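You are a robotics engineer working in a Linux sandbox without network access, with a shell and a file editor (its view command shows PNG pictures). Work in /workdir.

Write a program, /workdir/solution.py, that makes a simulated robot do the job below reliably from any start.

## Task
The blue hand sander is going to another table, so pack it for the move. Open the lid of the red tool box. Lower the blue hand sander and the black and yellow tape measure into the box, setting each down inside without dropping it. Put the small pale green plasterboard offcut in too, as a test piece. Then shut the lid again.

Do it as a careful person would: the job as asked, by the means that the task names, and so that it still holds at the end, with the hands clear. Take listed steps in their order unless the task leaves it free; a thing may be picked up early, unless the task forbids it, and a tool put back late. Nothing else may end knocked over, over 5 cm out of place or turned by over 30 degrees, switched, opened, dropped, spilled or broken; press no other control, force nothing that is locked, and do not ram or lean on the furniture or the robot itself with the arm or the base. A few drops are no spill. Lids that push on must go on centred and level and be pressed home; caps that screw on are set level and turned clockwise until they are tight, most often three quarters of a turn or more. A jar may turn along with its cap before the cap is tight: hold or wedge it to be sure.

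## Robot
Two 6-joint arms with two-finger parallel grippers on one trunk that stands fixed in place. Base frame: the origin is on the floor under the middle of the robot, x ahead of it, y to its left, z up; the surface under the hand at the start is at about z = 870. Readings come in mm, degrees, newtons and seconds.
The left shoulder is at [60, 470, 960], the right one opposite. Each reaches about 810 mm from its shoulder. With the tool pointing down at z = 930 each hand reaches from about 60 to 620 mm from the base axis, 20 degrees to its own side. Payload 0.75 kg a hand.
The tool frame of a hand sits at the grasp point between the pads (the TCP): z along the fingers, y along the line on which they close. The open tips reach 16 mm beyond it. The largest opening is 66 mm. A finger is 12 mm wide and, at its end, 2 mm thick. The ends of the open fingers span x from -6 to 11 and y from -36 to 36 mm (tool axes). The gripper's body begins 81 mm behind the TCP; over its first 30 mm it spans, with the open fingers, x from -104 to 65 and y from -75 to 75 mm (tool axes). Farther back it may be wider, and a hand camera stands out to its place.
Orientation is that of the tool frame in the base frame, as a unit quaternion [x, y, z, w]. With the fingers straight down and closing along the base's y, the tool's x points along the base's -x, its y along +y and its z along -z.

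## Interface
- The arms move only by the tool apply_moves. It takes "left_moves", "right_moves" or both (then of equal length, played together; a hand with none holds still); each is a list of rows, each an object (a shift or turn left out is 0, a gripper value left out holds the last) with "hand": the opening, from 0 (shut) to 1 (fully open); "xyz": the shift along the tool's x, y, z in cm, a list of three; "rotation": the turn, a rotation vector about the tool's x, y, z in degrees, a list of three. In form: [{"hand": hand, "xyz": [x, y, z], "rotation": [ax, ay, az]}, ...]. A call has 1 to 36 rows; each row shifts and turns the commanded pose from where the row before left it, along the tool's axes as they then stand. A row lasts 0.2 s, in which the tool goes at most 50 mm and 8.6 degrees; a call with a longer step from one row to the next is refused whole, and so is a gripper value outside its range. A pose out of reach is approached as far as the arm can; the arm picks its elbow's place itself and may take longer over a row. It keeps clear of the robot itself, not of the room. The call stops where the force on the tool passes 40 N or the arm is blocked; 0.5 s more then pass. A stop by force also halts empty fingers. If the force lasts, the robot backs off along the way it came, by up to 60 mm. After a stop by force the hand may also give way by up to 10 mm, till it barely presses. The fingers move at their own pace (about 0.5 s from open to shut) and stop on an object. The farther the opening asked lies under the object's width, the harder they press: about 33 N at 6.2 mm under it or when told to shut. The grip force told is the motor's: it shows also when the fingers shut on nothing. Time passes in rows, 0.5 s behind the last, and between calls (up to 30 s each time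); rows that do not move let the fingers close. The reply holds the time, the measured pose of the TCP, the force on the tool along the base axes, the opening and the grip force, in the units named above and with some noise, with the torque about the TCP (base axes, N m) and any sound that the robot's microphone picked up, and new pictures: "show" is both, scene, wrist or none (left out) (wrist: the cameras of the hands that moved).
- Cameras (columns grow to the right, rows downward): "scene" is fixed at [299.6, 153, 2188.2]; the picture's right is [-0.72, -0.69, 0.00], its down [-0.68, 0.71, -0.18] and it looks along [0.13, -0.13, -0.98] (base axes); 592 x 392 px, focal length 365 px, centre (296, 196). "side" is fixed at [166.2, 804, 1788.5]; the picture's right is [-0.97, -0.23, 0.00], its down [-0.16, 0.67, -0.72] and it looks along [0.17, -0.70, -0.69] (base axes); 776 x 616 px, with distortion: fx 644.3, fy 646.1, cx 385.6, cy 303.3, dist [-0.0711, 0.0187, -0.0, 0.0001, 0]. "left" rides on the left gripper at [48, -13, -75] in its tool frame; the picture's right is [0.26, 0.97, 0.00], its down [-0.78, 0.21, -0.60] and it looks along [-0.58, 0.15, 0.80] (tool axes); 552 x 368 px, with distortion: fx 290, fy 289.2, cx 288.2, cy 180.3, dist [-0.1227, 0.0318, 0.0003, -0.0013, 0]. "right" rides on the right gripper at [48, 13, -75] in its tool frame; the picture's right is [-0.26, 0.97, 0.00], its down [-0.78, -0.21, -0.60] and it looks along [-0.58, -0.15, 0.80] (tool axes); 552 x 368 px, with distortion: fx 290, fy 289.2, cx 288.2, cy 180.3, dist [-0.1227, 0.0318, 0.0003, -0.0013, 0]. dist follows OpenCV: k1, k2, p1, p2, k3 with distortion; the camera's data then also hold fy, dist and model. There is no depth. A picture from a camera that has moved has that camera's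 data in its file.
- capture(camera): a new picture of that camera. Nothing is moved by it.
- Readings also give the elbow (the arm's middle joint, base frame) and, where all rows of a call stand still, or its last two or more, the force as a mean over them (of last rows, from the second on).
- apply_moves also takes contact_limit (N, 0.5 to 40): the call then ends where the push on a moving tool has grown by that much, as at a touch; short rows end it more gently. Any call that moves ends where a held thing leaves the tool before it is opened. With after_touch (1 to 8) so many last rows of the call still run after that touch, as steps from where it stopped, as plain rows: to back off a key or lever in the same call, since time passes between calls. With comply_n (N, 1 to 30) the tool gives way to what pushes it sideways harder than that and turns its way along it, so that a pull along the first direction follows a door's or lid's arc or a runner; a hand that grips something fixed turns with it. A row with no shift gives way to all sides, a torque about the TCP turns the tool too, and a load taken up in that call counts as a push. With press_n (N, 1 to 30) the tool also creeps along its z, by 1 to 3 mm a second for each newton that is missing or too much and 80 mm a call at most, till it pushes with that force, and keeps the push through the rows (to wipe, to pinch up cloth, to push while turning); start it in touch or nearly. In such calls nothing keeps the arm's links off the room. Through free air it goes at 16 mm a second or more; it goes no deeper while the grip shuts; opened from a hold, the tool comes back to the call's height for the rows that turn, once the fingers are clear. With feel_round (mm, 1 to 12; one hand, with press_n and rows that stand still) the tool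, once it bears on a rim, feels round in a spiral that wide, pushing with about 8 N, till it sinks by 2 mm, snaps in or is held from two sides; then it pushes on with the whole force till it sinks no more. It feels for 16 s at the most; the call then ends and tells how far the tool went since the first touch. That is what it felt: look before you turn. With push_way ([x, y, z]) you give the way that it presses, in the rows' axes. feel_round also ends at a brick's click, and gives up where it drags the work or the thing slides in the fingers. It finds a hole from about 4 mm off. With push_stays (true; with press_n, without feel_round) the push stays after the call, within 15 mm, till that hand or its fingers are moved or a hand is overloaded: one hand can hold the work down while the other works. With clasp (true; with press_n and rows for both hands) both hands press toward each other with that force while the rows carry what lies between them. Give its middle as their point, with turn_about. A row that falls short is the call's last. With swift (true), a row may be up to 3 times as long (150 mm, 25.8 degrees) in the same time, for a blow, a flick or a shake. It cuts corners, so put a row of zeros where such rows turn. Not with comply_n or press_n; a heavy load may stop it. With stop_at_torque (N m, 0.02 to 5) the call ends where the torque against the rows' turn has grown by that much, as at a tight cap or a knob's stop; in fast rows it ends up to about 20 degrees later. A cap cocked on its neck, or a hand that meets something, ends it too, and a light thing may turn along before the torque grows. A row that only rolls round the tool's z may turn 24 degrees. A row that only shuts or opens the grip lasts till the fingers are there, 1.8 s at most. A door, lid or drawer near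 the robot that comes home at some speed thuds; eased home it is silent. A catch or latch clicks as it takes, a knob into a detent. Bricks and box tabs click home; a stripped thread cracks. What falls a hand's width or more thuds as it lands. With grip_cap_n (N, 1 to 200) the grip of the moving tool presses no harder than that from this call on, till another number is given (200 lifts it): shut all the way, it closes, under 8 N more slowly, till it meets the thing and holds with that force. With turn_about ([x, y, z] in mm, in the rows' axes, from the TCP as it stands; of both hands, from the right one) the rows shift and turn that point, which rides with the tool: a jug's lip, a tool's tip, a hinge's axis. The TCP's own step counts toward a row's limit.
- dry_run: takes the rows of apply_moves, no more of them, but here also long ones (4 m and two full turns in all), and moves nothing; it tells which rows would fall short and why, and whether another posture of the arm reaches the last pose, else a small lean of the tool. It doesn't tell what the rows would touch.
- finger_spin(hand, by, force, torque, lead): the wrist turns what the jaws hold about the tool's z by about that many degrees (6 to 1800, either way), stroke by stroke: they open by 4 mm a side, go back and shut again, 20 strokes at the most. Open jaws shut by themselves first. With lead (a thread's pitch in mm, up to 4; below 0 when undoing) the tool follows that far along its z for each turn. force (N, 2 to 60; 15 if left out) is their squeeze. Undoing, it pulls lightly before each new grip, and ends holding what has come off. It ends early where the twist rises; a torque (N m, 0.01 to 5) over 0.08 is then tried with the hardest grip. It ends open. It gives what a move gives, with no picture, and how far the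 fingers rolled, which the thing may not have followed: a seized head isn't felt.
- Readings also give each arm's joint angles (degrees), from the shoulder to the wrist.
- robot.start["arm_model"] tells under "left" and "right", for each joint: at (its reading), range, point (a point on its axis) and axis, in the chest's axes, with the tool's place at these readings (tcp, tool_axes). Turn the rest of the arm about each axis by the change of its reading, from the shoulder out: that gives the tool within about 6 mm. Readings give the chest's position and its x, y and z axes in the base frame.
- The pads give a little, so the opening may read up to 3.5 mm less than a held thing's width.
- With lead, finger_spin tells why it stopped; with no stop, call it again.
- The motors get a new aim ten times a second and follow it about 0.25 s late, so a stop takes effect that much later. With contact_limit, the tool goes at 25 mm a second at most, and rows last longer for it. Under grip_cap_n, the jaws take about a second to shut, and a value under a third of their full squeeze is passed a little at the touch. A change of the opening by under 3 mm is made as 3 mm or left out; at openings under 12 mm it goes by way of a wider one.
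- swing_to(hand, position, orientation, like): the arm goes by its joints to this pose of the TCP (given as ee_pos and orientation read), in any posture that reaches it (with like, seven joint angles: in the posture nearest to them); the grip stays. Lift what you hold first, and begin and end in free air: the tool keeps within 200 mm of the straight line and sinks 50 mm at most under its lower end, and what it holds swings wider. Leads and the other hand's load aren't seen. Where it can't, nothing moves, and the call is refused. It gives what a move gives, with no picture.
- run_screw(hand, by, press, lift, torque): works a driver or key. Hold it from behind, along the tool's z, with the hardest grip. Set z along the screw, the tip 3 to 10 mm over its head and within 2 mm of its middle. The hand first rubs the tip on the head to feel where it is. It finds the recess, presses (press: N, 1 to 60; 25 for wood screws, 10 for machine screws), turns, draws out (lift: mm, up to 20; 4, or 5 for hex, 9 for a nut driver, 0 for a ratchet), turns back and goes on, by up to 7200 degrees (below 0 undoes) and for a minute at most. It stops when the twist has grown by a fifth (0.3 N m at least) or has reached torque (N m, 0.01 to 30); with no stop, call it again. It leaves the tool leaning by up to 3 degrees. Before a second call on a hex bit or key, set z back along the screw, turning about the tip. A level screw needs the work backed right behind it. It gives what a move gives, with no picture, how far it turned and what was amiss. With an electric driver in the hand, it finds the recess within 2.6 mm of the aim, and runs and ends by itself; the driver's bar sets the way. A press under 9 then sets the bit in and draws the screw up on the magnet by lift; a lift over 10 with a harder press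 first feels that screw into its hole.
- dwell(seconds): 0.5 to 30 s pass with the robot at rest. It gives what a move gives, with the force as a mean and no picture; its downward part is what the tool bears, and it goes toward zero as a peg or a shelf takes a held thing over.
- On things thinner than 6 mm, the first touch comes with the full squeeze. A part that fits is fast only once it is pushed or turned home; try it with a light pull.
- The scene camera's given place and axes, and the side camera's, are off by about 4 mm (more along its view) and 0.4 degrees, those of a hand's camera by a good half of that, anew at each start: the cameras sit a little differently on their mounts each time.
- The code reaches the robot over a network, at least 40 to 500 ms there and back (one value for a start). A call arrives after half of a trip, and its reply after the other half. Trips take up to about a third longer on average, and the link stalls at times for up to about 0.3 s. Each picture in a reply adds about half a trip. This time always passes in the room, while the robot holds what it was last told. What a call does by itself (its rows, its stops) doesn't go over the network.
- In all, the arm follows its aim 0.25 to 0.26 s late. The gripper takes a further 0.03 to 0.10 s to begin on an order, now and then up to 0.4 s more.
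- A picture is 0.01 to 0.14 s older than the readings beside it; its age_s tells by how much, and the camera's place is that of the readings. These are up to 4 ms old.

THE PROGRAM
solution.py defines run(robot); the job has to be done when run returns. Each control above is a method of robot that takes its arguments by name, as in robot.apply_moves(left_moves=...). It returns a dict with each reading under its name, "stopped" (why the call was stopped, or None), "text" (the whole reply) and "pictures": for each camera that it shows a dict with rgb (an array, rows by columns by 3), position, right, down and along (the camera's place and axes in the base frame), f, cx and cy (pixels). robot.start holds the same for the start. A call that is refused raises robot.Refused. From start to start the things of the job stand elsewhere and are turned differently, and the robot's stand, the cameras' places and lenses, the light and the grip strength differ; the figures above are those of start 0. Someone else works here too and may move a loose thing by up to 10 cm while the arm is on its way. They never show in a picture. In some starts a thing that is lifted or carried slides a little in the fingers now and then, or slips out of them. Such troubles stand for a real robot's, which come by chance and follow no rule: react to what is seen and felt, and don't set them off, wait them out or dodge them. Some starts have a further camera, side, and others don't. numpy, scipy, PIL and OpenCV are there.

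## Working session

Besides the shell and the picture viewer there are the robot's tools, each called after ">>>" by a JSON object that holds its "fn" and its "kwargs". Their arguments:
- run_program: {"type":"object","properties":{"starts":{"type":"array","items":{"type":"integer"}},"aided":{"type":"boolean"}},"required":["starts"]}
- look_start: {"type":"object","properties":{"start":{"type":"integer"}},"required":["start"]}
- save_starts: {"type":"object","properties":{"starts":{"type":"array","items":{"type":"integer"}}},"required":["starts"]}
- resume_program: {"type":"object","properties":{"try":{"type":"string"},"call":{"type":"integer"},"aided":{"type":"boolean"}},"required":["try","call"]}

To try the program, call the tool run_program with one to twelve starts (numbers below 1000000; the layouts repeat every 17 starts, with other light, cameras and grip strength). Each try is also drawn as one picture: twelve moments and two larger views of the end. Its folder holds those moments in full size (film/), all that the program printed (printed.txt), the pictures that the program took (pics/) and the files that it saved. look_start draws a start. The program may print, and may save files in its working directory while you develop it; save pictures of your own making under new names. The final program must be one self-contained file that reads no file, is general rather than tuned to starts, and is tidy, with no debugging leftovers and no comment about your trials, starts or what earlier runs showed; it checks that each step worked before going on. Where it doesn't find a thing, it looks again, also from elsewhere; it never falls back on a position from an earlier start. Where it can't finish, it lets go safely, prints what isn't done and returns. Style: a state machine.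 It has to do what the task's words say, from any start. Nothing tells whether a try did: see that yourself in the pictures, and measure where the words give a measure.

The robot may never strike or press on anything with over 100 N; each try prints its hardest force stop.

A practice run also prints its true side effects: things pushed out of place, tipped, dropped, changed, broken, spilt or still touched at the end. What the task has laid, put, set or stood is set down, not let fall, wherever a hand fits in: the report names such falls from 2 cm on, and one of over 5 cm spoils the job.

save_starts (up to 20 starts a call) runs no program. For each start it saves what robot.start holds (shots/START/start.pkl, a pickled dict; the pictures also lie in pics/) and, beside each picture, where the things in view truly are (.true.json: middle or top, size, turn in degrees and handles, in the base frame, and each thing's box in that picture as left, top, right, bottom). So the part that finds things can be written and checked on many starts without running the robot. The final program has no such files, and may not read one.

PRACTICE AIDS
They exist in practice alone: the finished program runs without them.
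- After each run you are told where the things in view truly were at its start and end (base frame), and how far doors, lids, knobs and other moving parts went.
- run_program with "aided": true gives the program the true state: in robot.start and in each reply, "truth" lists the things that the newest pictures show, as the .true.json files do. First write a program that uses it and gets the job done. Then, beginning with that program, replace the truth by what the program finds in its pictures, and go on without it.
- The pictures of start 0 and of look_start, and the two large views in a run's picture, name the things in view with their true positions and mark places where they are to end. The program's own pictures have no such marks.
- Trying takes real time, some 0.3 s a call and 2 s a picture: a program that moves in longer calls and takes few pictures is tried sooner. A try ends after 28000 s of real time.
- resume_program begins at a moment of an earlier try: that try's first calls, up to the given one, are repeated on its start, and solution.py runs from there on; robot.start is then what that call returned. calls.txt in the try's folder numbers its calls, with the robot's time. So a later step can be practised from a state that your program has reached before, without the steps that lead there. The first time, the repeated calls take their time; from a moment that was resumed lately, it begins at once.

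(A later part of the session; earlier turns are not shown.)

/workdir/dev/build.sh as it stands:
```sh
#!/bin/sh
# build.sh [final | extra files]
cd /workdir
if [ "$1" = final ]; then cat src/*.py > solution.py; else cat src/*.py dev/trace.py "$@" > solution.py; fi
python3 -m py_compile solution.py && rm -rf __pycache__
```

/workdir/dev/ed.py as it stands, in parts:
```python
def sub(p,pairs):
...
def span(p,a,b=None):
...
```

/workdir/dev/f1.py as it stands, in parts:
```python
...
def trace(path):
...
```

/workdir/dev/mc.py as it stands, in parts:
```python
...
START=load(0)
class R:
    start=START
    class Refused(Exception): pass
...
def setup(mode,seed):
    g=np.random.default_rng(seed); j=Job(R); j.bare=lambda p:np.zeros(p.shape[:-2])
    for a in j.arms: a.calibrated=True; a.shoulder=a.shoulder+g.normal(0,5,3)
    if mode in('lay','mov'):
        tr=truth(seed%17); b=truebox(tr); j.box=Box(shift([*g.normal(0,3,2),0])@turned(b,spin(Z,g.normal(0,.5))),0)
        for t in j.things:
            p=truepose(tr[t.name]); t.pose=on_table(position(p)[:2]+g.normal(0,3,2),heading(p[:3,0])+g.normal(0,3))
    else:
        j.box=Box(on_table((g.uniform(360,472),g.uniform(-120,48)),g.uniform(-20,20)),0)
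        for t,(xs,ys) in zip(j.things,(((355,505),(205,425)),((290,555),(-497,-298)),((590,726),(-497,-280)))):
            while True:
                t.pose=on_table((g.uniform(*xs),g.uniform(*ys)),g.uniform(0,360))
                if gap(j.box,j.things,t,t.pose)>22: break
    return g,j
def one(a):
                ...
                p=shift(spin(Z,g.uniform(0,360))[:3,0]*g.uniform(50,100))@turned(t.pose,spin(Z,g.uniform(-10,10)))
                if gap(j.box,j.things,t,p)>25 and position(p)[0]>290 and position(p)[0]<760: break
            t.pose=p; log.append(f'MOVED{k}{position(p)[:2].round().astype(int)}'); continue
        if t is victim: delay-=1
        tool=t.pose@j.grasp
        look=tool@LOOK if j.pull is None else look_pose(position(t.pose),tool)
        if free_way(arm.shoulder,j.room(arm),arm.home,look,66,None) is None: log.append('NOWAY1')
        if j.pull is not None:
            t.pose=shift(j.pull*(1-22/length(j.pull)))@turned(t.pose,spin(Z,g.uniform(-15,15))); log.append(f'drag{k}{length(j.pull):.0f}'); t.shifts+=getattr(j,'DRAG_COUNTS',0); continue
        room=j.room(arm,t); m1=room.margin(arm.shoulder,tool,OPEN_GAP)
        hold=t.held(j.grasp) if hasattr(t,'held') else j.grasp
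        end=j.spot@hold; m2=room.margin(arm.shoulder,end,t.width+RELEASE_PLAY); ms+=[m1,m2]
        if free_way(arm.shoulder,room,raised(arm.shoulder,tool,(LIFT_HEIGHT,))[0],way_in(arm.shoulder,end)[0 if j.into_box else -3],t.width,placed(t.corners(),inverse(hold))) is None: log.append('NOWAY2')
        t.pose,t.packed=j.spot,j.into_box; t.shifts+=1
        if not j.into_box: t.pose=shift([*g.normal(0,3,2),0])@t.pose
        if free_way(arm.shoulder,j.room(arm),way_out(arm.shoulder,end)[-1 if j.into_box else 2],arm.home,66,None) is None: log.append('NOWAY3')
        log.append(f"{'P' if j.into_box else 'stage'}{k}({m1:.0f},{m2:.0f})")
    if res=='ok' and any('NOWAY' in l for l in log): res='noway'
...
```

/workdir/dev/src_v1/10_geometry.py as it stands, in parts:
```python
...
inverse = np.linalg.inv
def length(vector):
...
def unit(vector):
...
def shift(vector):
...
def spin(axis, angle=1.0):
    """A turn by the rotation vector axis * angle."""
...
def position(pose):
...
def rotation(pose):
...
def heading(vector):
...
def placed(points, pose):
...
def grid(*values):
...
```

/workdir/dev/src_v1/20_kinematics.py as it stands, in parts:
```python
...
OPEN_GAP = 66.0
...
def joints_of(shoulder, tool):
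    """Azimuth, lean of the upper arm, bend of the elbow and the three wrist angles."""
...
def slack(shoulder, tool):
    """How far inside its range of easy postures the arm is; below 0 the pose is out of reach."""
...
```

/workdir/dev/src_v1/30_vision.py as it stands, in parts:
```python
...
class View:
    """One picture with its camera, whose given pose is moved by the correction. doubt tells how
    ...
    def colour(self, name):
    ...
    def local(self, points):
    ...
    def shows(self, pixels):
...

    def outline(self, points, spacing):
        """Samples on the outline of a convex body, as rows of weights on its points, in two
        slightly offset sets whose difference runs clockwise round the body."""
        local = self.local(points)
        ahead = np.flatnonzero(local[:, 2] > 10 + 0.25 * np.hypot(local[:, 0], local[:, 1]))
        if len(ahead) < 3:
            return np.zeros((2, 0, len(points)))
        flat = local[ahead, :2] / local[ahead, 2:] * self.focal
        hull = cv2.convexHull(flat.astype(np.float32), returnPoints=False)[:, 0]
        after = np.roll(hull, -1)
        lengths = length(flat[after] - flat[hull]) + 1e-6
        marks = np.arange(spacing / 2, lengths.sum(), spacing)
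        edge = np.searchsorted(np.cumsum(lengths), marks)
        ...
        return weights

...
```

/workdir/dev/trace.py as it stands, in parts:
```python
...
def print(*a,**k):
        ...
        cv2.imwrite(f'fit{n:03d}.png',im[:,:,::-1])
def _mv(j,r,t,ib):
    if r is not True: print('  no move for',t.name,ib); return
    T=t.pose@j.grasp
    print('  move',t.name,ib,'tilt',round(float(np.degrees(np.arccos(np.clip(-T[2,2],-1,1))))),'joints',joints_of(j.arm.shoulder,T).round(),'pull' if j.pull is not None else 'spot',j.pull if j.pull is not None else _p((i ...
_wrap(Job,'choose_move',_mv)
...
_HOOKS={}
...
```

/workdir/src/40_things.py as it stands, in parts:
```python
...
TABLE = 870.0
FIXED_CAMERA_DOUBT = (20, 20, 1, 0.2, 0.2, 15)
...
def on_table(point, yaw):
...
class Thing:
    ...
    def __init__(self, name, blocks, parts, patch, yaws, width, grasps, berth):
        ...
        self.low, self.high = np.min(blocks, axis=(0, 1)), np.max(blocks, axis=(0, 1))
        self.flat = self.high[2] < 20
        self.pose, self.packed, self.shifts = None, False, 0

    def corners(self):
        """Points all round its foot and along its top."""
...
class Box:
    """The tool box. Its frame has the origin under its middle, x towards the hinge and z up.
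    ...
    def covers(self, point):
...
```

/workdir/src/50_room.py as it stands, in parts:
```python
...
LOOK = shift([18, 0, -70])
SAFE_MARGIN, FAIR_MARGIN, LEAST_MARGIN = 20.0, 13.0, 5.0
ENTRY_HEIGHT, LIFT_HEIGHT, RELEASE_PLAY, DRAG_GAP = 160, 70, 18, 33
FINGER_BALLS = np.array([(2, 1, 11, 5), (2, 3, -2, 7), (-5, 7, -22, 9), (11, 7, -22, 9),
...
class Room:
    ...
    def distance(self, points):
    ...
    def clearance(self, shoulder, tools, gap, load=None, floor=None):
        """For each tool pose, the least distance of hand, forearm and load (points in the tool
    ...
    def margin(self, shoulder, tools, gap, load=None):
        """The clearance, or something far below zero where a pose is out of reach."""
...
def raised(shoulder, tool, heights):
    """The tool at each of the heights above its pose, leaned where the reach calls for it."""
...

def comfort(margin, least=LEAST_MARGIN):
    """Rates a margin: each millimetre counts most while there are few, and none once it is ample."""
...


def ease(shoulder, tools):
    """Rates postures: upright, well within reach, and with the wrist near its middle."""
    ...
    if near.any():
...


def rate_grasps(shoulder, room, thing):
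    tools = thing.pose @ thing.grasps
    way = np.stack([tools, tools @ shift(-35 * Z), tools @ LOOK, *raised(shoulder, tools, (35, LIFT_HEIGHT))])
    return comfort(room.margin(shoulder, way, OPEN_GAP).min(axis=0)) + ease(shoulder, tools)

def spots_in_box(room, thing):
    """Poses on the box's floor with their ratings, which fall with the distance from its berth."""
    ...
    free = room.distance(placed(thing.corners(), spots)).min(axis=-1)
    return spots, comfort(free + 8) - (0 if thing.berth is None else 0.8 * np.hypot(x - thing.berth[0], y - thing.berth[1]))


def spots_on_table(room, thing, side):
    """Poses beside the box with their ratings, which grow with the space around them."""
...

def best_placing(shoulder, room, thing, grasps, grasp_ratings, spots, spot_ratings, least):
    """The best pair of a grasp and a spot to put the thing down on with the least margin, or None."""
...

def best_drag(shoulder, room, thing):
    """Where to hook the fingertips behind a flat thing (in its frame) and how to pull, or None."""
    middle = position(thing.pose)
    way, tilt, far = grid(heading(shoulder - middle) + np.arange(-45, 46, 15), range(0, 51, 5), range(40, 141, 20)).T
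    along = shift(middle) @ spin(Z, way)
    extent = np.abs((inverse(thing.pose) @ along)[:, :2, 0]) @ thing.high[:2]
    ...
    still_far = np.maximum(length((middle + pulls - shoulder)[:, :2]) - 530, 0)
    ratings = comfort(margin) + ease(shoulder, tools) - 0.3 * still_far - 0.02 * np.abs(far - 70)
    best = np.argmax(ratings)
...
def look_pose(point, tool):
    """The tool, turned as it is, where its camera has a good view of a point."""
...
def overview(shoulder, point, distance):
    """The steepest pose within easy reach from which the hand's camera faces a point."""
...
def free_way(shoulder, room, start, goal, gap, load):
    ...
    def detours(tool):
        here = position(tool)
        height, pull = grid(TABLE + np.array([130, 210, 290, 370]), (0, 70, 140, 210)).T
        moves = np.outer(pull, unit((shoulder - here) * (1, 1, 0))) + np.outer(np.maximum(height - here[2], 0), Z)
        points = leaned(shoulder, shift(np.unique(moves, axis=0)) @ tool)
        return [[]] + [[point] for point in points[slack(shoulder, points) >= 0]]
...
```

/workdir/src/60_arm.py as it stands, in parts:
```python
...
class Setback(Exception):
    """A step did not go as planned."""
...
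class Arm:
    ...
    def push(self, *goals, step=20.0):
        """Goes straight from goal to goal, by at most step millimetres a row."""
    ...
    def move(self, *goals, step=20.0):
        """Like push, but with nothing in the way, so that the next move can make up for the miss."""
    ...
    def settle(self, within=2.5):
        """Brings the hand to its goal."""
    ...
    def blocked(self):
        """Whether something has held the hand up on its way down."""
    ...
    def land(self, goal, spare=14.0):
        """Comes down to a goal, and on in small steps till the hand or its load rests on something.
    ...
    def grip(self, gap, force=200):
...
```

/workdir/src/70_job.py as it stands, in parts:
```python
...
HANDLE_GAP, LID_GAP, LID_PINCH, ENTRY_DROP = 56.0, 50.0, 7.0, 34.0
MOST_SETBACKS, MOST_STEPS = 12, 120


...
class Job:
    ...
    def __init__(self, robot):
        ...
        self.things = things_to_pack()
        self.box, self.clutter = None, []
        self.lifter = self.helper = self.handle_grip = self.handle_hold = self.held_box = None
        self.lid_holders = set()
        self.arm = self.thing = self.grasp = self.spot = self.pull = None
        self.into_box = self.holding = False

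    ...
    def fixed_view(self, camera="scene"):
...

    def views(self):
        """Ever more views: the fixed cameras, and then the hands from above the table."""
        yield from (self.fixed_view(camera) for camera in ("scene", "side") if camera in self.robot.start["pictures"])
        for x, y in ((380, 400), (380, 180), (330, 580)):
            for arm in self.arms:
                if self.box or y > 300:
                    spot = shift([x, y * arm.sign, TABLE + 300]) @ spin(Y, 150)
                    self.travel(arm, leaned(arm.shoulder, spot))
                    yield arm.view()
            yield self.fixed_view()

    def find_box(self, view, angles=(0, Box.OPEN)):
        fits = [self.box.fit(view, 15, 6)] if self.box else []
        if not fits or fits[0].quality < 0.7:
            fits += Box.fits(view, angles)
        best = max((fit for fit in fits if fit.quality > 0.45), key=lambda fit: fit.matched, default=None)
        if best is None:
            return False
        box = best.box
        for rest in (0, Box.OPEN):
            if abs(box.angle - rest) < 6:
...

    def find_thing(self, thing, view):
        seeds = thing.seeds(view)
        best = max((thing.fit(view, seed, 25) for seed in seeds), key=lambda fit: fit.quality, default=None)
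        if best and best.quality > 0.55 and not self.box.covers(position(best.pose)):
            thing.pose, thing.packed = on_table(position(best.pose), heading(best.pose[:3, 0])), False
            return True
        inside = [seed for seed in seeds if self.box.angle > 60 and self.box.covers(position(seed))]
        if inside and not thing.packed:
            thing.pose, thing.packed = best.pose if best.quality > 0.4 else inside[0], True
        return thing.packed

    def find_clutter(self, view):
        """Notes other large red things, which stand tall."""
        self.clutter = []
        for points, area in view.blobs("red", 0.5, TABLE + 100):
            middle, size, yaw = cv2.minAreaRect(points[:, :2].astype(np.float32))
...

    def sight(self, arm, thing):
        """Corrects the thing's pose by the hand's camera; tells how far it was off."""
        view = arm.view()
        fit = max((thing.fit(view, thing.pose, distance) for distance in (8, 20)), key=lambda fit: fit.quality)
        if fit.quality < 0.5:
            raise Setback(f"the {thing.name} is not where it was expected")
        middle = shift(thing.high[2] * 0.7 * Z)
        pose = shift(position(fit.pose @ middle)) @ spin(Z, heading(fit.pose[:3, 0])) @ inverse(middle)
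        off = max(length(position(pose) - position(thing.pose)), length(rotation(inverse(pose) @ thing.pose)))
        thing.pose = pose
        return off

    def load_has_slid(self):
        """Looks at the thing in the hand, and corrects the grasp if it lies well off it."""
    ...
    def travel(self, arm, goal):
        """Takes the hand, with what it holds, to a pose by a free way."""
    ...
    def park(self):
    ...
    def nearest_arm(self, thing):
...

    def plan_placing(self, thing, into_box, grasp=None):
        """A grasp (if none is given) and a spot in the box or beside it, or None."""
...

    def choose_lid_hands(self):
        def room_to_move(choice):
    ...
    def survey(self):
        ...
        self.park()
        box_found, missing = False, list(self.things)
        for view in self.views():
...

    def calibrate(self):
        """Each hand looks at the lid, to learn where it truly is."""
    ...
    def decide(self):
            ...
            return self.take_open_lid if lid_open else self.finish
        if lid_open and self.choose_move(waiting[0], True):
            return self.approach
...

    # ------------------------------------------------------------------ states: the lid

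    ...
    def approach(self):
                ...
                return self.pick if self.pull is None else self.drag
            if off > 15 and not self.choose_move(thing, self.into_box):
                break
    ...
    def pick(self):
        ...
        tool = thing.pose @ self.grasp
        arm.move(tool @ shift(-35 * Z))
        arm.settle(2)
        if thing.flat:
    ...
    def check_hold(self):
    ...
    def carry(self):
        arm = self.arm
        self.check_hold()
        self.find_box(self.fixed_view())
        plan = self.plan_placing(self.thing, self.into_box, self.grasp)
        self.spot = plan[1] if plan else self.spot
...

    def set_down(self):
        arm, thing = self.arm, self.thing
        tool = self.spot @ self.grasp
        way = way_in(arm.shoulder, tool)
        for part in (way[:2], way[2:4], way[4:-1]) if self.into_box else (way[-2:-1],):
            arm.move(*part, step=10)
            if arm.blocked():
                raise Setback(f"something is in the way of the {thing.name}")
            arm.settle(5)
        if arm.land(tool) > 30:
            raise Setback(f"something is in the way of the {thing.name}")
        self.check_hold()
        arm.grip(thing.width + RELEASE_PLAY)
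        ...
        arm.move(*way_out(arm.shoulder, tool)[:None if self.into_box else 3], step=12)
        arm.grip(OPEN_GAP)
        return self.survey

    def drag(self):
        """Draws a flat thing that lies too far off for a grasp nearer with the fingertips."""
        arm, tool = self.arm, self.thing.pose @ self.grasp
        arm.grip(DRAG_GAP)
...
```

```bash
cd /workdir/dev && cp -r ../src src_v2 && python3 - <<'E'
from ed import *
V='/workdir/src/30_vision.py'; T='/workdir/src/40_things.py'; R='/workdir/src/50_room.py'; J='/workdir/src/70_job.py'
sub(V,[('''    def outline(self, points, spacing):
''','''    def share_shown(self, points):
        return self.shows(self.pixels(self.local(points))).mean()

    def unevenness(self, points):
        """How much the brightness varies over these points, which it hardly does on a bare table."""
        pixels = self.pixels(self.local(points)).astype(np.float32)
        return cv2.remap(self.colour("black"), pixels[None], None, cv2.INTER_LINEAR).std()

    def outline(self, points, spacing):
''')])
sub(T,[('''        self.flat = self.high[2] < 20
''','''        self.flat, self.opening = self.high[2] < 20, min(width + 22, OPEN_GAP)
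'''),
('''        self.pose, self.packed, self.shifts = None, False, 0
''','''        self.pose, self.found, self.packed, self.shifts = None, False, False, 0
''')])
sub(R,[('''SAFE_MARGIN, FAIR_MARGIN, LEAST_MARGIN = 20.0, 13.0, 5.0
''','''SAFE_MARGIN, FAIR_MARGIN, TIGHT_MARGIN, GRAZING_MARGIN = 20.0, 13.0, 5.0, -3.0
'''),
(span(R,'def comfort','def ease'),'''def comfort(margin, least):
    """Rates a margin: each millimetre counts most while there are few, and none once it is ample."""
    return np.where(margin < least, -np.inf, -np.maximum(SAFE_MARGIN + 8 - margin, 0) ** 2 / 12)


'''),
('def rate_grasps(shoulder, room, thing):','def rate_grasps(shoulder, room, thing, least):'),
('''    return comfort(room.margin(shoulder, way, OPEN_GAP).min(axis=0)) + ease''','''    return comfort(room.margin(shoulder, way, thing.opening).min(axis=0), least) + ease'''),
('''    return spots, comfort(free + 8) - (0 if thing.berth is None else 0.8 * np.hypot(x - thing.berth[0], y - thing.berth[1]))
''','''    astray = 0 if thing.berth is None else np.hypot(x - thing.berth[0], y - thing.berth[1])
    return spots, comfort(free + 8, TIGHT_MARGIN) - 0.8 * astray
'''),
(span(R,'def spots_on_table','def best_placing'),'''def spots_on_table(room, thing, side, view):
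    """Poses beside the box with their ratings. Best are those with space all round, that the view
    shows to be bare."""
    places = grid(range(380, 501, 30), side * np.arange(220, 581, 30), (TABLE,))
    around = np.linspace(-1, 1, 13) * (thing.high[0] + 25)
    patches = places[:, None] + grid(around, around, (0,))
    doubts = [view.unevenness(patch) if view.share_shown(patch) == 1 else 0.15 for patch in patches]
    spots = (shift(places)[:, None] @ spin(Z, np.arange(0, 360, 30))).reshape(-1, 4, 4)
    free = room.distance(placed(thing.corners(), spots)).min(axis=-1)
    gone = length(position(spots) - position(thing.pose))
    return spots, np.where((free > 40) & (gone > 40), 0.2 * np.minimum(free, 130) - 60 * np.repeat(doubts, 12), -np.inf)


'''),
('def best_drag(shoulder, room, thing):','def best_drag(shoulder, room, thing, least):'),
('''    way, tilt, far = grid(heading(shoulder - middle) + np.arange(-45, 46, 15), range(0, 51, 5), range(40, 141, 20)).T
''','''    way, tilt, far = grid(heading(shoulder - middle) + np.arange(-70, 71, 10), range(0, 51, 5), range(60, 141, 20)).T
'''),
('ratings = comfort(margin) + ease(shoulder, tools) - 0.3 * still_far - 0.02 * np.abs(far - 70)','ratings = comfort(margin, least) + ease(shoulder, tools) - 0.3 * still_far - 0.02 * np.abs(far - 80)'),
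])
sub(J,[
('''MOST_SETBACKS, MOST_STEPS = 12, 120
''','''MOST_SETBACKS, MOST_DEAD_ENDS, MOST_STEPS = 12, 2, 150
'''),
('''        self.box, self.clutter = None, []
''','''        self.box, self.scene, self.clutter, self.dead_ends = None, None, [], 0
'''),
(span(J,'    def views(self):','    def find_box'),'''    def views(self):
        """Ever more views: the fixed cameras, the hands over the places where missing things were
        last, and then the hands all over the table."""
        self.scene = self.fixed_view()
        yield self.scene
        if "side" in self.robot.start["pictures"]:
            yield self.fixed_view("side")
        for thing in self.things:
            if not thing.found and thing.pose is not None:
                arm = self.nearest_arm(thing)
                self.travel(arm, overview(arm.shoulder, position(thing.pose), 300))
                yield arm.view()
        for x, y in ((400, 420), (620, 400), (400, 600), (500, 180), (250, 280)):
            for arm in self.arms:
                if self.box or y > 300:
                    self.travel(arm, overview(arm.shoulder, np.array([x, y * arm.sign, TABLE]), 400))
                    yield arm.view()
            yield self.fixed_view()

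'''),
(span(J,'    def find_thing','    def find_clutter'),'''    def find_thing(self, thing, view):
        """Whether the view shows the thing; one that is packed need not show."""
        seeds = thing.seeds(view)
        fits = [fit for fit in (thing.fit(view, seed, 25) for seed in seeds)
                if view.share_shown(placed(thing.corners(), fit.pose)) > 0.6]
        best = max(fits, key=lambda fit: fit.quality, default=None)
        if best and best.quality > 0.55 and not self.box.covers(position(best.pose)):
            thing.pose, thing.packed = on_table(position(best.pose), heading(best.pose[:3, 0])), False
            return True
        inside = [seed for seed in seeds if self.box.angle > 60 and self.box.covers(position(seed))]
        if inside and not thing.packed:
            thing.pose, thing.packed = best.pose if best and best.quality > 0.4 else inside[0], True
        return thing.packed

'''),
(span(J,'    def sight(','    def load_has_slid'),'''    def sight(self, arm, thing):
        """Corrects the thing's pose by the hand's camera; tells how far it was off."""
        view, before = arm.view(), thing.pose
        fit = max((thing.fit(view, before, distance) for distance in (8, 20)), key=lambda fit: fit.quality)
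        if fit.quality > 0.5:
            middle = shift(thing.high[2] * 0.7 * Z)
            thing.pose = shift(position(fit.pose @ middle)) @ spin(Z, heading(fit.pose[:3, 0])) @ inverse(middle)
        elif not self.find_thing(thing, view):
            raise Setback(f"the {thing.name} is not where it was expected")
        return max(length(position(thing.pose) - position(before)), length(rotation(inverse(thing.pose) @ before)))

'''),
(span(J,'    def plan_placing','    def choose_lid_hands'),'''    def plan_placing(self, thing, into_box, least, grasp=None):
        """A grasp (if none is given) and a spot in the box or beside it, or None."""
        arm = self.nearest_arm(thing) if grasp is None else self.arm
        room, open_room = self.room(arm, thing), self.room(arm, thing, Box.OPEN)
        if into_box:
            room, spots = open_room, spots_in_box(open_room, thing)
        else:
            spots = spots_on_table(open_room, thing, arm.sign, self.scene)
        grasps = (thing.grasps, rate_grasps(arm.shoulder, room, thing, least)) if grasp is None else (grasp[None], [0])
        return best_placing(arm.shoulder, room, thing, *grasps, *spots, least)

    def first_awkward(self, things, least):
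        """Rehearses the packing; gives the first thing that can't go straight into the box."""
        poses = [thing.pose for thing in things]
        awkward = None
        for thing in things:
            plan = self.plan_placing(thing, True, least)
            if plan is None:
                awkward = thing
                break
            thing.pose = plan[1]
        for thing, pose in zip(things, poses):
            thing.pose = pose
        return awkward

    def choose_move(self, thing, into_box, least):
        """Plans to pack a thing, or else to set it aside or draw it nearer; tells whether it can."""
        arm = self.nearest_arm(thing)
        self.arm, self.thing, self.into_box, self.least_margin, self.pull = arm, thing, into_box, least, None
        self.grasp, self.spot = self.plan_placing(thing, into_box, least) or (None, None)
        if self.grasp is None and thing.flat and not into_box:
            self.grasp, self.pull = best_drag(arm.shoulder, self.room(arm, thing), thing, least) or (None, None)
        return self.grasp is not None

    def choose_shift(self, awkward, least):
        """Plans to shift an awkward thing, or another that hinders this; tells whether it can."""
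        if self.choose_move(awkward, False, least):
            return True
        for other in self.things:
            if other is not awkward and not other.packed and other.shifts < 2:
                pose, other.pose = other.pose, None
                hinders = self.choose_move(awkward, False, least)
                other.pose = pose
                if hinders and self.choose_move(other, False, least):
                    return True
        return False

'''),
('''        self.arm = self.thing = self.grasp = self.spot = self.pull = None
''','''        self.arm = self.thing = self.grasp = self.spot = self.pull = self.least_margin = None
'''),
(span(J,'        box_found, missing = False','    def calibrate'),'''        box_found = False
        for thing in self.things:
            thing.found = False
        for view in self.views():
            if not box_found and self.find_box(view):
                box_found = True
                self.find_clutter(view)
            for thing in self.things:
                thing.found = thing.found or box_found and self.find_thing(thing, view)
            if all(thing.found for thing in self.things):
                self.park()
                return self.decide if all(arm.calibrated for arm in self.arms) else self.calibrate
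        missing = ", ".join(thing.name for thing in self.things if not thing.found)
        raise Setback(f"not found: {missing if box_found else 'the box'}")

'''),
(span(J,'        if lid_open and self.choose_move(waiting[0], True):','    # ------------------------------------------------------------------ states: the lid'),'''        least = GRAZING_MARGIN if self.dead_ends else TIGHT_MARGIN
        for wanted, most_shifts in ((FAIR_MARGIN, 2), (least, 6)):
            if lid_open and self.choose_move(waiting[0], True, wanted):
                return self.approach
            awkward = waiting[0] if lid_open else self.first_awkward(waiting, wanted)
            if awkward is None:
                return self.raise_lid
            if awkward.shifts < most_shifts and self.choose_shift(awkward, least):
                return self.approach
        self.dead_ends += 1
        if self.dead_ends > MOST_DEAD_ENDS:
            return self.give_up
        return self.take_open_lid if lid_open else self.raise_lid

'''),
('not self.choose_move(thing, self.into_box):','thing.packed or off > 15 and not self.choose_move(thing, self.into_box, self.least_margin):'),
('if off > 15 and thing.packed or','if thing.packed or'),
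('''        arm.move(tool @ shift(-35 * Z))
''','''        arm.grip(thing.opening)
        arm.move(tool @ shift(-35 * Z))
'''),
('plan = self.plan_placing(self.thing, self.into_box, self.grasp)','plan = self.plan_placing(self.thing, self.into_box, TIGHT_MARGIN, self.grasp)'),
(span(J,'''        for part in (way[:2]''','''        self.check_hold()
        arm.grip(thing.width + RELEASE'''),'''        for part in (way[:2], way[2:4], way[4:-1]) if self.into_box else (way[-2:-1],):
            arm.move(*part, step=10)
            if arm.blocked():
                self.shun_spot()
            arm.settle(5)
        if arm.land(tool) > 30:
            self.shun_spot()
'''),
('''    def set_down(self):
''','''    def shun_spot(self):
        self.clutter.append((self.spot, (-10, -10, 0), (10, 10, 30)))
        raise Setback(f"something is in the way of the {self.thing.name}")

    def set_down(self):
'''),
('''        arm.grip(OPEN_GAP)
        return self.survey

    # ------------------------------------------------------------------ states: the end''','''        arm.grip(OPEN_GAP)
        self.thing.pose = shift(0.75 * self.pull) @ self.thing.pose
        self.thing.shifts += 1
        return self.survey

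    # ------------------------------------------------------------------ states: the end'''),
])
sub('/workdir/dev/trace.py',[('def _mv(j,r,t,ib):','def _mv(j,r,t,ib,least):'),("print('  no move for',t.name,ib)","print('  no move for',t.name,ib,least)"),("print('  move',t.name,ib,","print('  move',t.name,ib,least,")])
sub('/workdir/dev/mc.py',[("j.bare=lambda p:np.zeros(p.shape[:-2])","j.scene=SCENE"),("class R:","SCENE=View(START['pictures']['scene'],np.eye(4),FIXED_CAMERA_DOUBT); SCENE.hidden[:]=1\nclass R:"),("getattr(j,'DRAG_COUNTS',0)","1"),("room.margin(arm.shoulder,tool,OPEN_GAP)","room.margin(arm.shoulder,tool,t.opening)")])
E
grep -n "LEAST_MARGIN" ../src/*; time python3 mc.py rmov "[2,6,27,28,30,42]"; time python3 mc.py lay "range(7,17*6,17)"
```

```text
2 noway box [ 381. -111.] -9 [454. 329.] 54 [ 394. -460.] 125 [ 660. -304.] -81 MOVEDo[ 725 -337] drago100 drago100 open Ps(117,18) Pt(64,22) NOWAY1 NOWAY2 Po(33,22) shut
6 GIVEUP box [436. -99.] -18 [483. 207.] -8 [ 345. -328.] 156 [ 675. -470.] 67 open stages(38,129) Ps(95,13) shut
27 noway box [361. -87.] -8 [497. 294.] 65 [ 518. -316.] 109 [ 638. -333.] 97 MOVEDt[ 556 -365] staget(35,86) drago80 open Ps(113,18) Pt(76,22) NOWAY1 NOWAY2 Po(47,22) shut
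28 GIVEUP box [458.  40.] 1 [368. 367.] 172 [ 368. -304.] -5 [ 712. -289.] 31 MOVEDo[ 758 -230] open Ps(56,18) Pt(66,22) shut
30 noway box [ 397. -102.] -4 [444. 260.] -128 [ 529. -419.] 172 [ 694. -364.] -92 drago60 drago80 open MOVEDs[392 283] Ps(117,18) Pt(31,22) NOWAY1 NOWAY2 Po(36,22) shut
42 GIVEUP box [445.  12.] -15 [452. 386.] 160 [ 350. -387.] 23 [ 703. -360.] -87 MOVEDo[ 728 -291] open Ps(90,18) Pt(91,20) shut
Counter({'noway': 3, 'GIVEUP': 3}) margins [13. 14. 18. 18.] time 12.1
Counter()
7 ok box [373. -96.] 0 [357. 278.] 46 [ 293. -351.] 26 [ 652. -472.] 26 open Ps(102,18) staget(13,65) Pt(99,22) Po(78,16) shut
24 ok box [ 374. -104.] 1 [356. 276.] 48 [ 295. -350.] 31 [ 651. -471.] 27 staget(12,65) open Ps(101,18) Pt(99,22) Po(78,16) shut
41 ok box [ 373. -104.] -0 [355. 275.] 49 [ 296. -350.] 24 [ 656. -465.] 25 staget(7,65) open Ps(97,18) Pt(99,22) Po(78,16) shut
58 ok box [ 375. -100.] 0 [358. 276.] 44 [ 291. -350.] 26 [ 649. -471.] 27 staget(14,65) open Ps(99,18) Pt(99,22) Po(78,16) shut
75 ok box [374. -97.] 1 [359. 275.] 41 [ 294. -348.] 31 [ 646. -470.] 24 open Ps(94,18) Pt(16,23) Po(89,22) shut
92 ok box [ 370. -100.] 0 [358. 276.] 49 [ 295. -349.] 22 [ 647. -469.] 26 staget(7,65) open Ps(92,18) Pt(99,22) Po(78,16) shut
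Counter({'ok': 6}) margins [ 7.  7.  8. 12.] time 7.1
Counter({'open': 6, 'shut': 6, 'staget': 5})
real	0m38.939s
user	1m4.161s
sys	0m7.409s

real	0m24.907s
user	0m36.736s
sys	0m5.740s
```

```bash
cd /workdir/dev && cat > p6.py <<'E'
import mc
from mc import *
fw=mc.free_way
def spy(sh,room,start,goal,gap,load):
    r=fw(sh,room,start,goal,gap,load)
    if r is None:
        for nm,T in (('start',start),('goal',goal)):
            print(nm,position(T).round(),'z',T[:3,2],'x',T[:3,0],joints_of(sh,T).round(),'slack',slack(sh,T).round(),'clear',room.clearance(sh,T,gap,load,TABLE+45).round(),
              'up',room.clearance(sh,raised(sh,T,range(20,300,40)),gap,load).round(), slack(sh,raised(sh,T,range(20,300,40))).round())
        print('box',position(room.box.pose),heading(room.box.pose[:3,0]))
    return r
mc.free_way=spy
for s in eval(sys.argv[2]): print(one((sys.argv[1],s,0)))
E
python3 p6.py rmov "[27,30]"
```

```text
start [ 300. -470. 1158.] z [-0.01  0.   -1.  ] x [-1.    0.    0.01] [ -1.  -7.  78.   0. 109.  -1.] slack 11.0 clear 181.0 up [189. 210. 226. 241. 255. 276. 301.] [  7.  -1. -11. -16.  -4.   1.   1.]
goal [ 582. -346.  958.] z [-0.03  0.21 -0.98] x [-0.14  0.97  0.21] [ 8. 51. 38. 12. 91. 90.] slack 12.0 clear 28.0 up [ 29.  15.  -2. -15.  12.  16.  18.] [5. 1. 1. 1. 1. 1. 1.]
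box [360.86 -91.59 870.  ] -8.077280879238456
start [ 582. -349.  956.] z [-0.03  0.21 -0.98] x [-0.14  0.97  0.21] [ 8. 51. 38. 12. 90. 90.] slack 13.0 clear 25.0 up [ 31.  16.  -1. -12.  11.  18.  21.] [6. 1. 1. 1. 1. 1. 1.]
goal [ 332. -201. 1051.] z [-0.13 -0.16 -0.98] x [-0.6  -0.77  0.21] [ 44.  24.  65.  -2. 103.  -8.] slack 17.0 clear 55.0 up [ 72.  68.  75. 104. 114. 131. 150.] [13.  4. -5. -5.  1.  1.  1.]
box [360.86 -91.59 870.  ] -8.077280879238456
(27, 'noway', np.float64(18.22560217187919), ['MOVEDt[ 556 -365]', 'staget(35,86)', 'drago80', 'open', 'Ps(113,18)', 'Pt(76,22)', 'NOWAY1', 'NOWAY2', 'Po(47,22)', 'shut'], 'box [361. -87.] -8 [497. 294.] 65 [ 518. -316.] 109 [ 638. -333.] 97', 12.65967869758606)
start [ 300. -470. 1158.] z [-0.01  0.   -1.  ] x [-1.    0.    0.01] [  0.  -9.  82.   0. 107.   1.] slack 13.0 clear 203.0 up [214. 233. 256. 277. 289. 307. 329.] [ 10.   2.  -7. -19.  -8.   1.   1.]
goal [ 599. -354.  958.] z [ 0.    0.21 -0.98] x [0.02 0.98 0.21] [ 8. 53. 37. 12. 88. 99.] slack 11.0 clear 16.0 up [11. -2. -7. -5. 13. 20. 23.] [4. 1. 1. 1. 1. 1. 1.]
box [ 389.93 -100.36  870.  ] -4.41458569934282
start [ 599. -357.  956.] z [ 0.    0.21 -0.98] x [0.02 0.98 0.21] [ 8. 53. 38. 12. 87. 98.] slack 12.0 clear 18.0 up [13.  0. -4. -2. 11.  3. 11.] [5. 1. 1. 1. 1. 1. 1.]
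goal [ 368. -212. 1051.] z [-0.12 -0.17 -0.98] x [-0.55 -0.81  0.21] [ 42.  28.  61.  -3. 102. -14.] slack 18.0 clear 55.0 up [ 72.  68.  75. 108. 115. 132. 150.] [14.  5. -5. -1.  1.  1.  1.]
box [ 389.93 -100.36  870.  ] -4.41458569934282
(30, 'noway', np.float64(18.047790822501725), ['drago60', 'drago80', 'open', 'MOVEDs[392 283]', 'Ps(117,18)', 'Pt(31,22)', 'NOWAY1', 'NOWAY2', 'Po(36,22)', 'shut'], 'box [ 397. -102.] -4 [444. 260.] -128 [ 529. -419.] 172 [ 694. -364.] -92', 11.816454410552979)
```

```bash
cd /workdir/dev && python3 - <<'E'
from ed import *
T='/workdir/src/40_things.py'; R='/workdir/src/50_room.py'; J='/workdir/src/70_job.py'
sub(R,[('*raised(shoulder, tools, (35, LIFT_HEIGHT))])','*raised(shoulder, tools, (35, 70, 130))])'),
('''        height, pull = grid(TABLE + np.array([130, 210, 290, 370]), (0, 70, 140, 210)).T
        moves = np.outer(pull, unit((shoulder - here) * (1, 1, 0))) + np.outer(np.maximum(height - here[2], 0), Z)
''','''        moves = grid((0, 70, 140, 210), (0, 80), np.maximum(TABLE + np.array([130, 210, 290, 370]) - here[2], 0))
        moves = moves @ np.array([unit((shoulder - here) * (1, 1, 0)), unit(shoulder * Y), Z])
''')])
E
grep -n "== drag\|== approach\|pull" ../runs/014_start33/trace.txt | head; sed -n '/== drag/,/== survey/p' ../runs/014_start33/trace.txt | head -30; cat x1.py | head -40
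```

```text
14:  move plasterboard offcut False tilt 45 joints [ -1.  68.  33.  20.  38. -29.] pull [-134.6  -38.6    0. ]
15:== approach #7
18:== drag #9
85:== approach #61
128:== approach #94
169:== approach #125
== drag #9
   #10 t27 r grip<drag n2 p[ 653. -472.  918.] e[ 1.2 -1.6  0.6] r0.4 lag-0.9 g33.0 F[-11   1   3]
   #11 t29 r drag n6 p[ 757. -442.  922.] e[-3.1 -1.1 -4.3] r0.8 lag-4.4 g33.0 F[-32   0  -2]
   #12 t30 r settle<drag n1 p[ 762. -441.  926.] e[ 1.1  0.2 -0.8] r0.3 lag-4.8 g33.0 F[-34   1  -1]
   #13 t31 r land<drag n4 p[ 763. -440.  905.] e[2.3 0.6 4.3] r0.6 lag3.2 g33.0 F[ 8 -1  6]
   #14 t32 r land<drag n1 p[ 762. -440.  899.] e[1.9 1.1 1.8] r0.4 lag0.7 g33.0 F[-1  0  4]
   #15 t33 r land<drag n1 p[ 763. -440.  898.] e[2.7 1.3 3.4] r0.6 lag2.3 g33.0 F[ 9 -1  6]
   #16 t34 r land<drag n1 p[ 763. -439.  895.] e[2.5 1.5 3.5] r0.5 lag2.4 g33.0 F[ 4 -1  6]
   #17 t35 r land<drag n1 p[ 764. -440.  895.] e[3.1 1.2 6.4] r0.8 lag5.2 g33.0 F[ 7 -1  7]
   #18 t36 r land<drag n1 p[ 764. -440.  895.] e[3.8 1.2 9. ] r1.2 lag7.8 g32.8 F[20 -2 12]
   #19 t36 r relax<land n1 p[ 765. -439.  895.] e[1.  0.6 0.2] r0.3 lag-0.9 g33.0 F[-18   1   4]
   #20 t42 r drag n21 p[ 633. -479.  896.] e[ 3.1 -0.7  5.4] r1.0 lag-13.8 g33.0 F[20 -2 -4]
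   #21 t43 r drag n4 p[ 643. -475.  947.] e[ 0.1 -0.5 -3.5] r0.4 lag-26.7 g33.0 F[-3  0 -9]
   #22 t44 r grip<drag n2 p[ 643. -474.  950.] e[ 0.2  0.1 -0.3] r0.1 lag-23.5 g66.0 F[ 4 -2 -6]
== survey #22
def _explore(j):
    if j.box.angle<85: return
    for arm in j.arms:
        for l,h,yaw in ((120,150,90),(60,130,45)):
            T=j.box.pose@shift([-10,arm.sign*l,Box.RIM+h-60])@spin(Z,-arm.sign*yaw)@spin(Y,170)
            j.travel(arm,leaned(arm.shoulder,T)); arm.view()
        T=j.box.pose@shift([0,arm.sign*60,Box.FLOOR+16])@spin(Z,-arm.sign*70)@spin(Y,165)
        w=way_in(arm.shoulder,T); j.travel(arm,w[0]); arm.settle(); arm.move(*w[:-1],step=10); arm.view()
        print('floor',arm.land(T,25)); j.fixed_view('side'); arm.view()
        arm.move(*w[::-1]); j.park()
    for t in j.things: t.packed=True
    j.find_thing=lambda t,v: True
_HOOKS['decide']=_explore
Job.first_awkward=lambda s,t: None
```

```bash
cd /workdir/dev && cat > x2.py <<'E'
def _press(j):
    arm,thing=j.arm,j.thing
    arm.grip(24)
    for depth,way,tilt in ((6,(-70,-20,0),45),(6,(0,-70,0),35),(12,(70,0,0),35),(12,(-70,0,0),45)):
        top=position(thing.pose)+thing.high[2]*Z
        tool=shift(top+3*Z)@spin(Z,heading(arm.shoulder-top))@spin(Y,180+tilt)@spin(Z,180)@shift(-13*Z)
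        arm.move(*raised(arm.shoulder,tool,(30,))); arm.settle(); print('landed',arm.land(tool))
        arm.push(shift(-depth*Z)@arm.goal)
        for k in range(2): arm.push(shift(np.array(way)/2)@arm.goal,step=7)
        arm.move(*raised(arm.shoulder,arm.goal,(30,60)))
        thing.pose=shift(way)@thing.pose
        arm.grip(OPEN_GAP); j.travel(arm,look_pose(position(thing.pose),tool)); print('off',j.sight(arm,thing)); arm.grip(24)
    raise SystemExit
_HOOKS['drag']=_press
E
./build.sh dev/x2.py
```

```text
(no output)
```

>>> {"fn": "run_program", "kwargs": {"starts": [33,6], "aided": true}}

```text
start 33: the program ran to its end; ended at 112 s after 86 calls; force stops 0; side effects: none; picture: runs/015_start33/film.png
truly, at the start (base frame, mm): fitter's tool box lid middle [464.0, -73.0, 1037.0], turned to -0.0 degrees (shut 0.0, open 105.0); hand sander middle [503.0, 276.0, 911.0], turned 17.0 degrees; fitter's tool box middle [465.0, -73.0, 931.0], turned -88.0 degrees; tape measure middle [391.0, -465.0, 903.0], turned 0.0 degrees; plasterboard offcut middle [719.0, -457.0, 880.0], turned -62.0 degrees; steel pipe middle [577.0, 422.0, 902.0], turned -90.0 degrees
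truly, at the end (base frame, mm): fitter's tool box lid middle [464.0, -73.0, 1037.0], turned to -0.0 degrees (shut 0.0, open 105.0); hand sander middle [503.0, 276.0, 911.0], turned 17.0 degrees; fitter's tool box middle [465.0, -73.0, 931.0], turned -88.0 degrees; tape measure middle [391.0, -465.0, 903.0], turned 0.0 degrees; plasterboard offcut middle [797.0, -525.0, 880.0], turned -62.0 degrees; rubble lump middle [882.0, -572.0, 898.0], turned -91.0 degrees; plasterboard offcut middle [889.0, -545.0, 880.0], turned -71.0 degrees; plaster flake middle [881.0, -391.0, 877.0], turned 153.0 degrees; red roll cradle middle [831.0, -796.0, 949.0], turned -68.0 degrees; plaster flake middle [990.0, -691.0, 877.0], turned 44.0 degrees; steel pipe middle [577.0, 422.0, 902.0], turned -90.0 degrees; plaster crumb middle [859.0, -200.0, 879.0], turned -40.0 degrees; plaster crumb middle [974.0, -300.0, 878.0], turned 50.0 degrees; plaster flake middle [1090.0, -560.0, 877.0], turned 111.0 degrees
truly, parts that move: fitter's tool box lid turns from 0 (shut) to 105 (open) degrees: -0 at the start, -0 to -0 on the way, -0 at the end
[#20] landed 8.697076399262073
[#27] off 50.88952584462491
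[#41] landed -0.9510794882236269
[#48] off 26.620501563534933
[#60] landed 5.281333494134628
[#67] off 4.240414921332499
[#78] landed 6.624322229659242
[#85] off 48.158062604821296
[#86] EXIT
drag t=111.5

start 6: the program ran to its end; ended at 101 s after 80 calls; force stops 0; side effects: none; picture: runs/015_start6/film.png
truly, at the start (base frame, mm): fitter's tool box lid middle [469.0, -70.0, 1037.0], turned to -0.0 degrees (shut 0.0, open 105.0); hand sander middle [442.0, 225.0, 911.0], turned -16.0 degrees; fitter's tool box middle [470.0, -70.0, 931.0], turned -90.0 degrees; tape measure middle [442.0, -454.0, 903.0], turned -83.0 degrees; plasterboard offcut middle [639.0, -328.0, 880.0], turned -7.0 degrees; steel pipe middle [527.0, 472.0, 902.0], turned -90.0 degrees
truly, at the end (base frame, mm): fitter's tool box lid middle [469.0, -69.0, 1037.0], turned to -0.0 degrees (shut 0.0, open 105.0); hand sander middle [442.0, 225.0, 911.0], turned -16.0 degrees; fitter's tool box middle [470.0, -69.0, 931.0], turned -90.0 degrees; tape measure middle [442.0, -454.0, 903.0], turned -83.0 degrees; plasterboard offcut middle [713.0, -368.0, 880.0], turned 20.0 degrees; plaster flake middle [831.0, -341.0, 877.0], turned 153.0 degrees; plasterboard offcut middle [837.0, -495.0, 880.0], turned -70.0 degrees; rubble lump middle [831.0, -522.0, 898.0], turned -90.0 degrees; plaster crumb middle [809.0, -150.0, 879.0], turned -40.0 degrees; steel pipe middle [527.0, 472.0, 902.0], turned -90.0 degrees; plaster crumb middle [924.0, -250.0, 878.0], turned 50.0 degrees; red roll cradle middle [781.0, -746.0, 949.0], turned -68.0 degrees
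truly, parts that move: fitter's tool box lid turns from 0 (shut) to 105 (open) degrees: -0 at the start, -0 to -0 on the way, -0 at the end
[#17] landed 8.796377634389387
[#24] off 52.84113816166492
[#41] landed -0.4865838475975579
[#48] off 30.097869932351756
[#57] landed 4.388857981286833
[#64] off 7.483293119339707
[#72] landed 6.636507568788716
[#79] off 48.95559572472905
[#80] EXIT
drag t=100.8
```

```bash
cd /workdir/dev && sed -n '/== drag/,$p' ../runs/015_start33/trace.txt | grep -v "land<\|travel\|grip<\|settle" | cut -c1-130; python3 tr.py ../runs/015_start33 offcut | cut -c1-90
```

```text
== drag #9
   #11 t27 r _press n3 p[ 705. -453.  925.] e[-2.7 -0.  -4. ] r0.9 lag-2.5 g24.2 F[-23  -1  -1]
   #20 t35 r relax<land n1 p[ 714. -452.  907.] e[ 0.9  0.2 -0.1] r0.4 lag0.2 g24.2 F[-12  -1   4]
landed 8.697076399262073
   #21 t36 r _press n1 p[ 715. -452.  907.] e[2.6 0.4 5.9] r0.9 lag6.2 g24.2 F[-2  0  7]
   #22 t37 r _press n6 p[ 680. -462.  907.] e[2.8 0.2 5.7] r1.0 lag-18.1 g24.2 F[22 -1 -1]
   #23 t39 r _press n6 p[ 645. -472.  903.] e[2.  0.7 1.4] r0.7 lag-19.8 g24.2 F[20  0 -4]
   #24 t41 r _press n4 p[ 641. -472.  958.] e[-1.4  0.6 -3.8] r0.5 lag-24.6 g24.2 F[ -2   0 -10]
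  #27 sight 50.88952584462491 [ 693. -451.  882.] -56.2 q0.79 m49 x[45.1 21.5  7.8  0.1  2.1  5.4]
off 50.88952584462491
   #29 t47 r _press n6 p[ 683. -453.  935.] e[-2.2 -1.8 -3.2] r0.4 lag-3.6 g23.8 F[-24  -2  -2]
   #41 t58 r relax<land n1 p[ 686. -451.  907.] e[ 0.5 -0.  -0.2] r0.5 lag4.8 g23.8 F[16 -1 11]
landed -0.9510794882236269
   #42 t59 r _press n1 p[ 687. -451.  907.] e[1.6 0.1 5.5] r0.8 lag10.4 g24.0 F[12 -1 13]
   #43 t60 r _press n5 p[ 687. -480.  907.] e[1.8 6.  6.1] r1.8 lag7.2 g24.4 F[-4  3  7]
   #44 t62 r _press n5 p[ 688. -518.  907.] e[2.7 2.9 6.2] r1.4 lag2.9 g24.0 F[-22   5   2]
   #45 t64 r _press n4 p[ 686. -524.  963.] e[ 0.7 -3.2  2.3] r0.5 lag-29.9 g23.8 F[-3  0 -9]
  #48 sight 26.620501563534933 [ 719. -520.  876.] -61.0 q0.90 m80 x[25.8  1.5 -5.9 -0.2  0.7 -4.8]
off 26.620501563534933
   #50 t70 r _press n5 p[ 710. -521.  929.] e[-0.8 -1.7 -3.2] r0.9 lag-4.1 g23.6 F[-30   2  -3]
   #60 t79 r relax<land n1 p[ 713. -518.  907.] e[ 0.1 -0.   0. ] r0.0 lag1.5 g23.6 F[-18   1   2]
landed 5.281333494134628
   #61 t80 r _press n1 p[ 716. -518.  907.] e[ 2.6  0.1 11.7] r1.0 lag13.0 g23.6 F[14 -2 14]
   #62 t82 r _press n5 p[ 749. -518.  908.] e[ 1.2 -0.6 12.1] r1.3 lag6.9 g23.6 F[-33   2   2]
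   #63 t84 r _press n5 p[ 785. -519.  908.] e[ 1.7 -0.8 12.2] r9.5 lag5.6 g23.6 F[-20   2   6]
   #64 t86 r _press n6 p[ 783. -517.  957.] e[0.2 0.7 1.7] r0.1 lag-34.0 g23.6 F[36 -4 -1]
  #67 sight 4.240414921332499 [ 793. -521.  876.] -61.8 q0.83 m84 x[ 4.  -0.7 -0.7 -0.2  0.6 -0.9]
off 4.240414921332499
   #69 t92 r _press n4 p[ 784. -518.  927.] e[ 0.1  1.4 -3.5] r0.7 lag-7.2 g24.2 F[-34   3   0]
   #78 t101 r relax<land n1 p[ 788. -522.  908.] e[ 0.8 -0.6  0.9] r0.2 lag-1.2 g24.2 F[-22   2   3]
landed 6.624322229659242
   #79 t101 r _press n1 p[ 792. -523.  907.] e[ 4.4 -1.2 12.3] r1.9 lag10.0 g24.2 F[32 -3 10]
   #80 t103 r _press n5 p[ 754. -523.  907.] e[ 2.1 -1.3 12.3] r1.3 lag-20.3 g24.2 F[30 -1  1]
   #81 t105 r _press n5 p[ 717. -522.  897.] e[-0.3 -0.5  1.9] r0.4 lag-26.7 g24.2 F[26 -1 -3]
   #82 t106 r _press n4 p[ 712. -526.  950.] e[-5.  -4.3 -4.5] r1.0 lag-33.5 g24.2 F[-4  0 -9]
  #85 sight 48.158062604821296 [ 770. -519.  883.] -59.6 q0.62 m44 x[47.2  1.5  6.9 -0.3  2.7  2.3]
off 48.158062604821296
EXIT
39 drag d offcut [2. 0. 0.] 0.0 [721.0, -457.0, 880.0] tilt 0  | #39 t56 r land<_press n1 
42 drag d offcut [2. 0. 0.] 0.0 [723.0, -457.0, 880.0] tilt 0  | #42 t59 r _press n1 p[ 68
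43 drag d offcut [  0. -29.   0.] 0.0 [723.0, -486.0, 880.0] tilt 0  | #43 t60 r _press n5
44 drag d offcut [  1. -37.   0.] 0.0 [724.0, -523.0, 880.0] tilt 0  | #44 t62 r _press n5
59 drag d offcut [ 2. -1.  0.] 0.0 [726.0, -524.0, 880.0] tilt 0  | #59 t78 r land<_press 
61 drag d offcut [2. 0. 0.] 0.0 [728.0, -524.0, 880.0] tilt 0  | #61 t80 r _press n1 p[ 71
62 drag d offcut [34. -1.  0.] 0.0 [762.0, -525.0, 880.0] tilt 0  | #62 t82 r _press n5 p[
```

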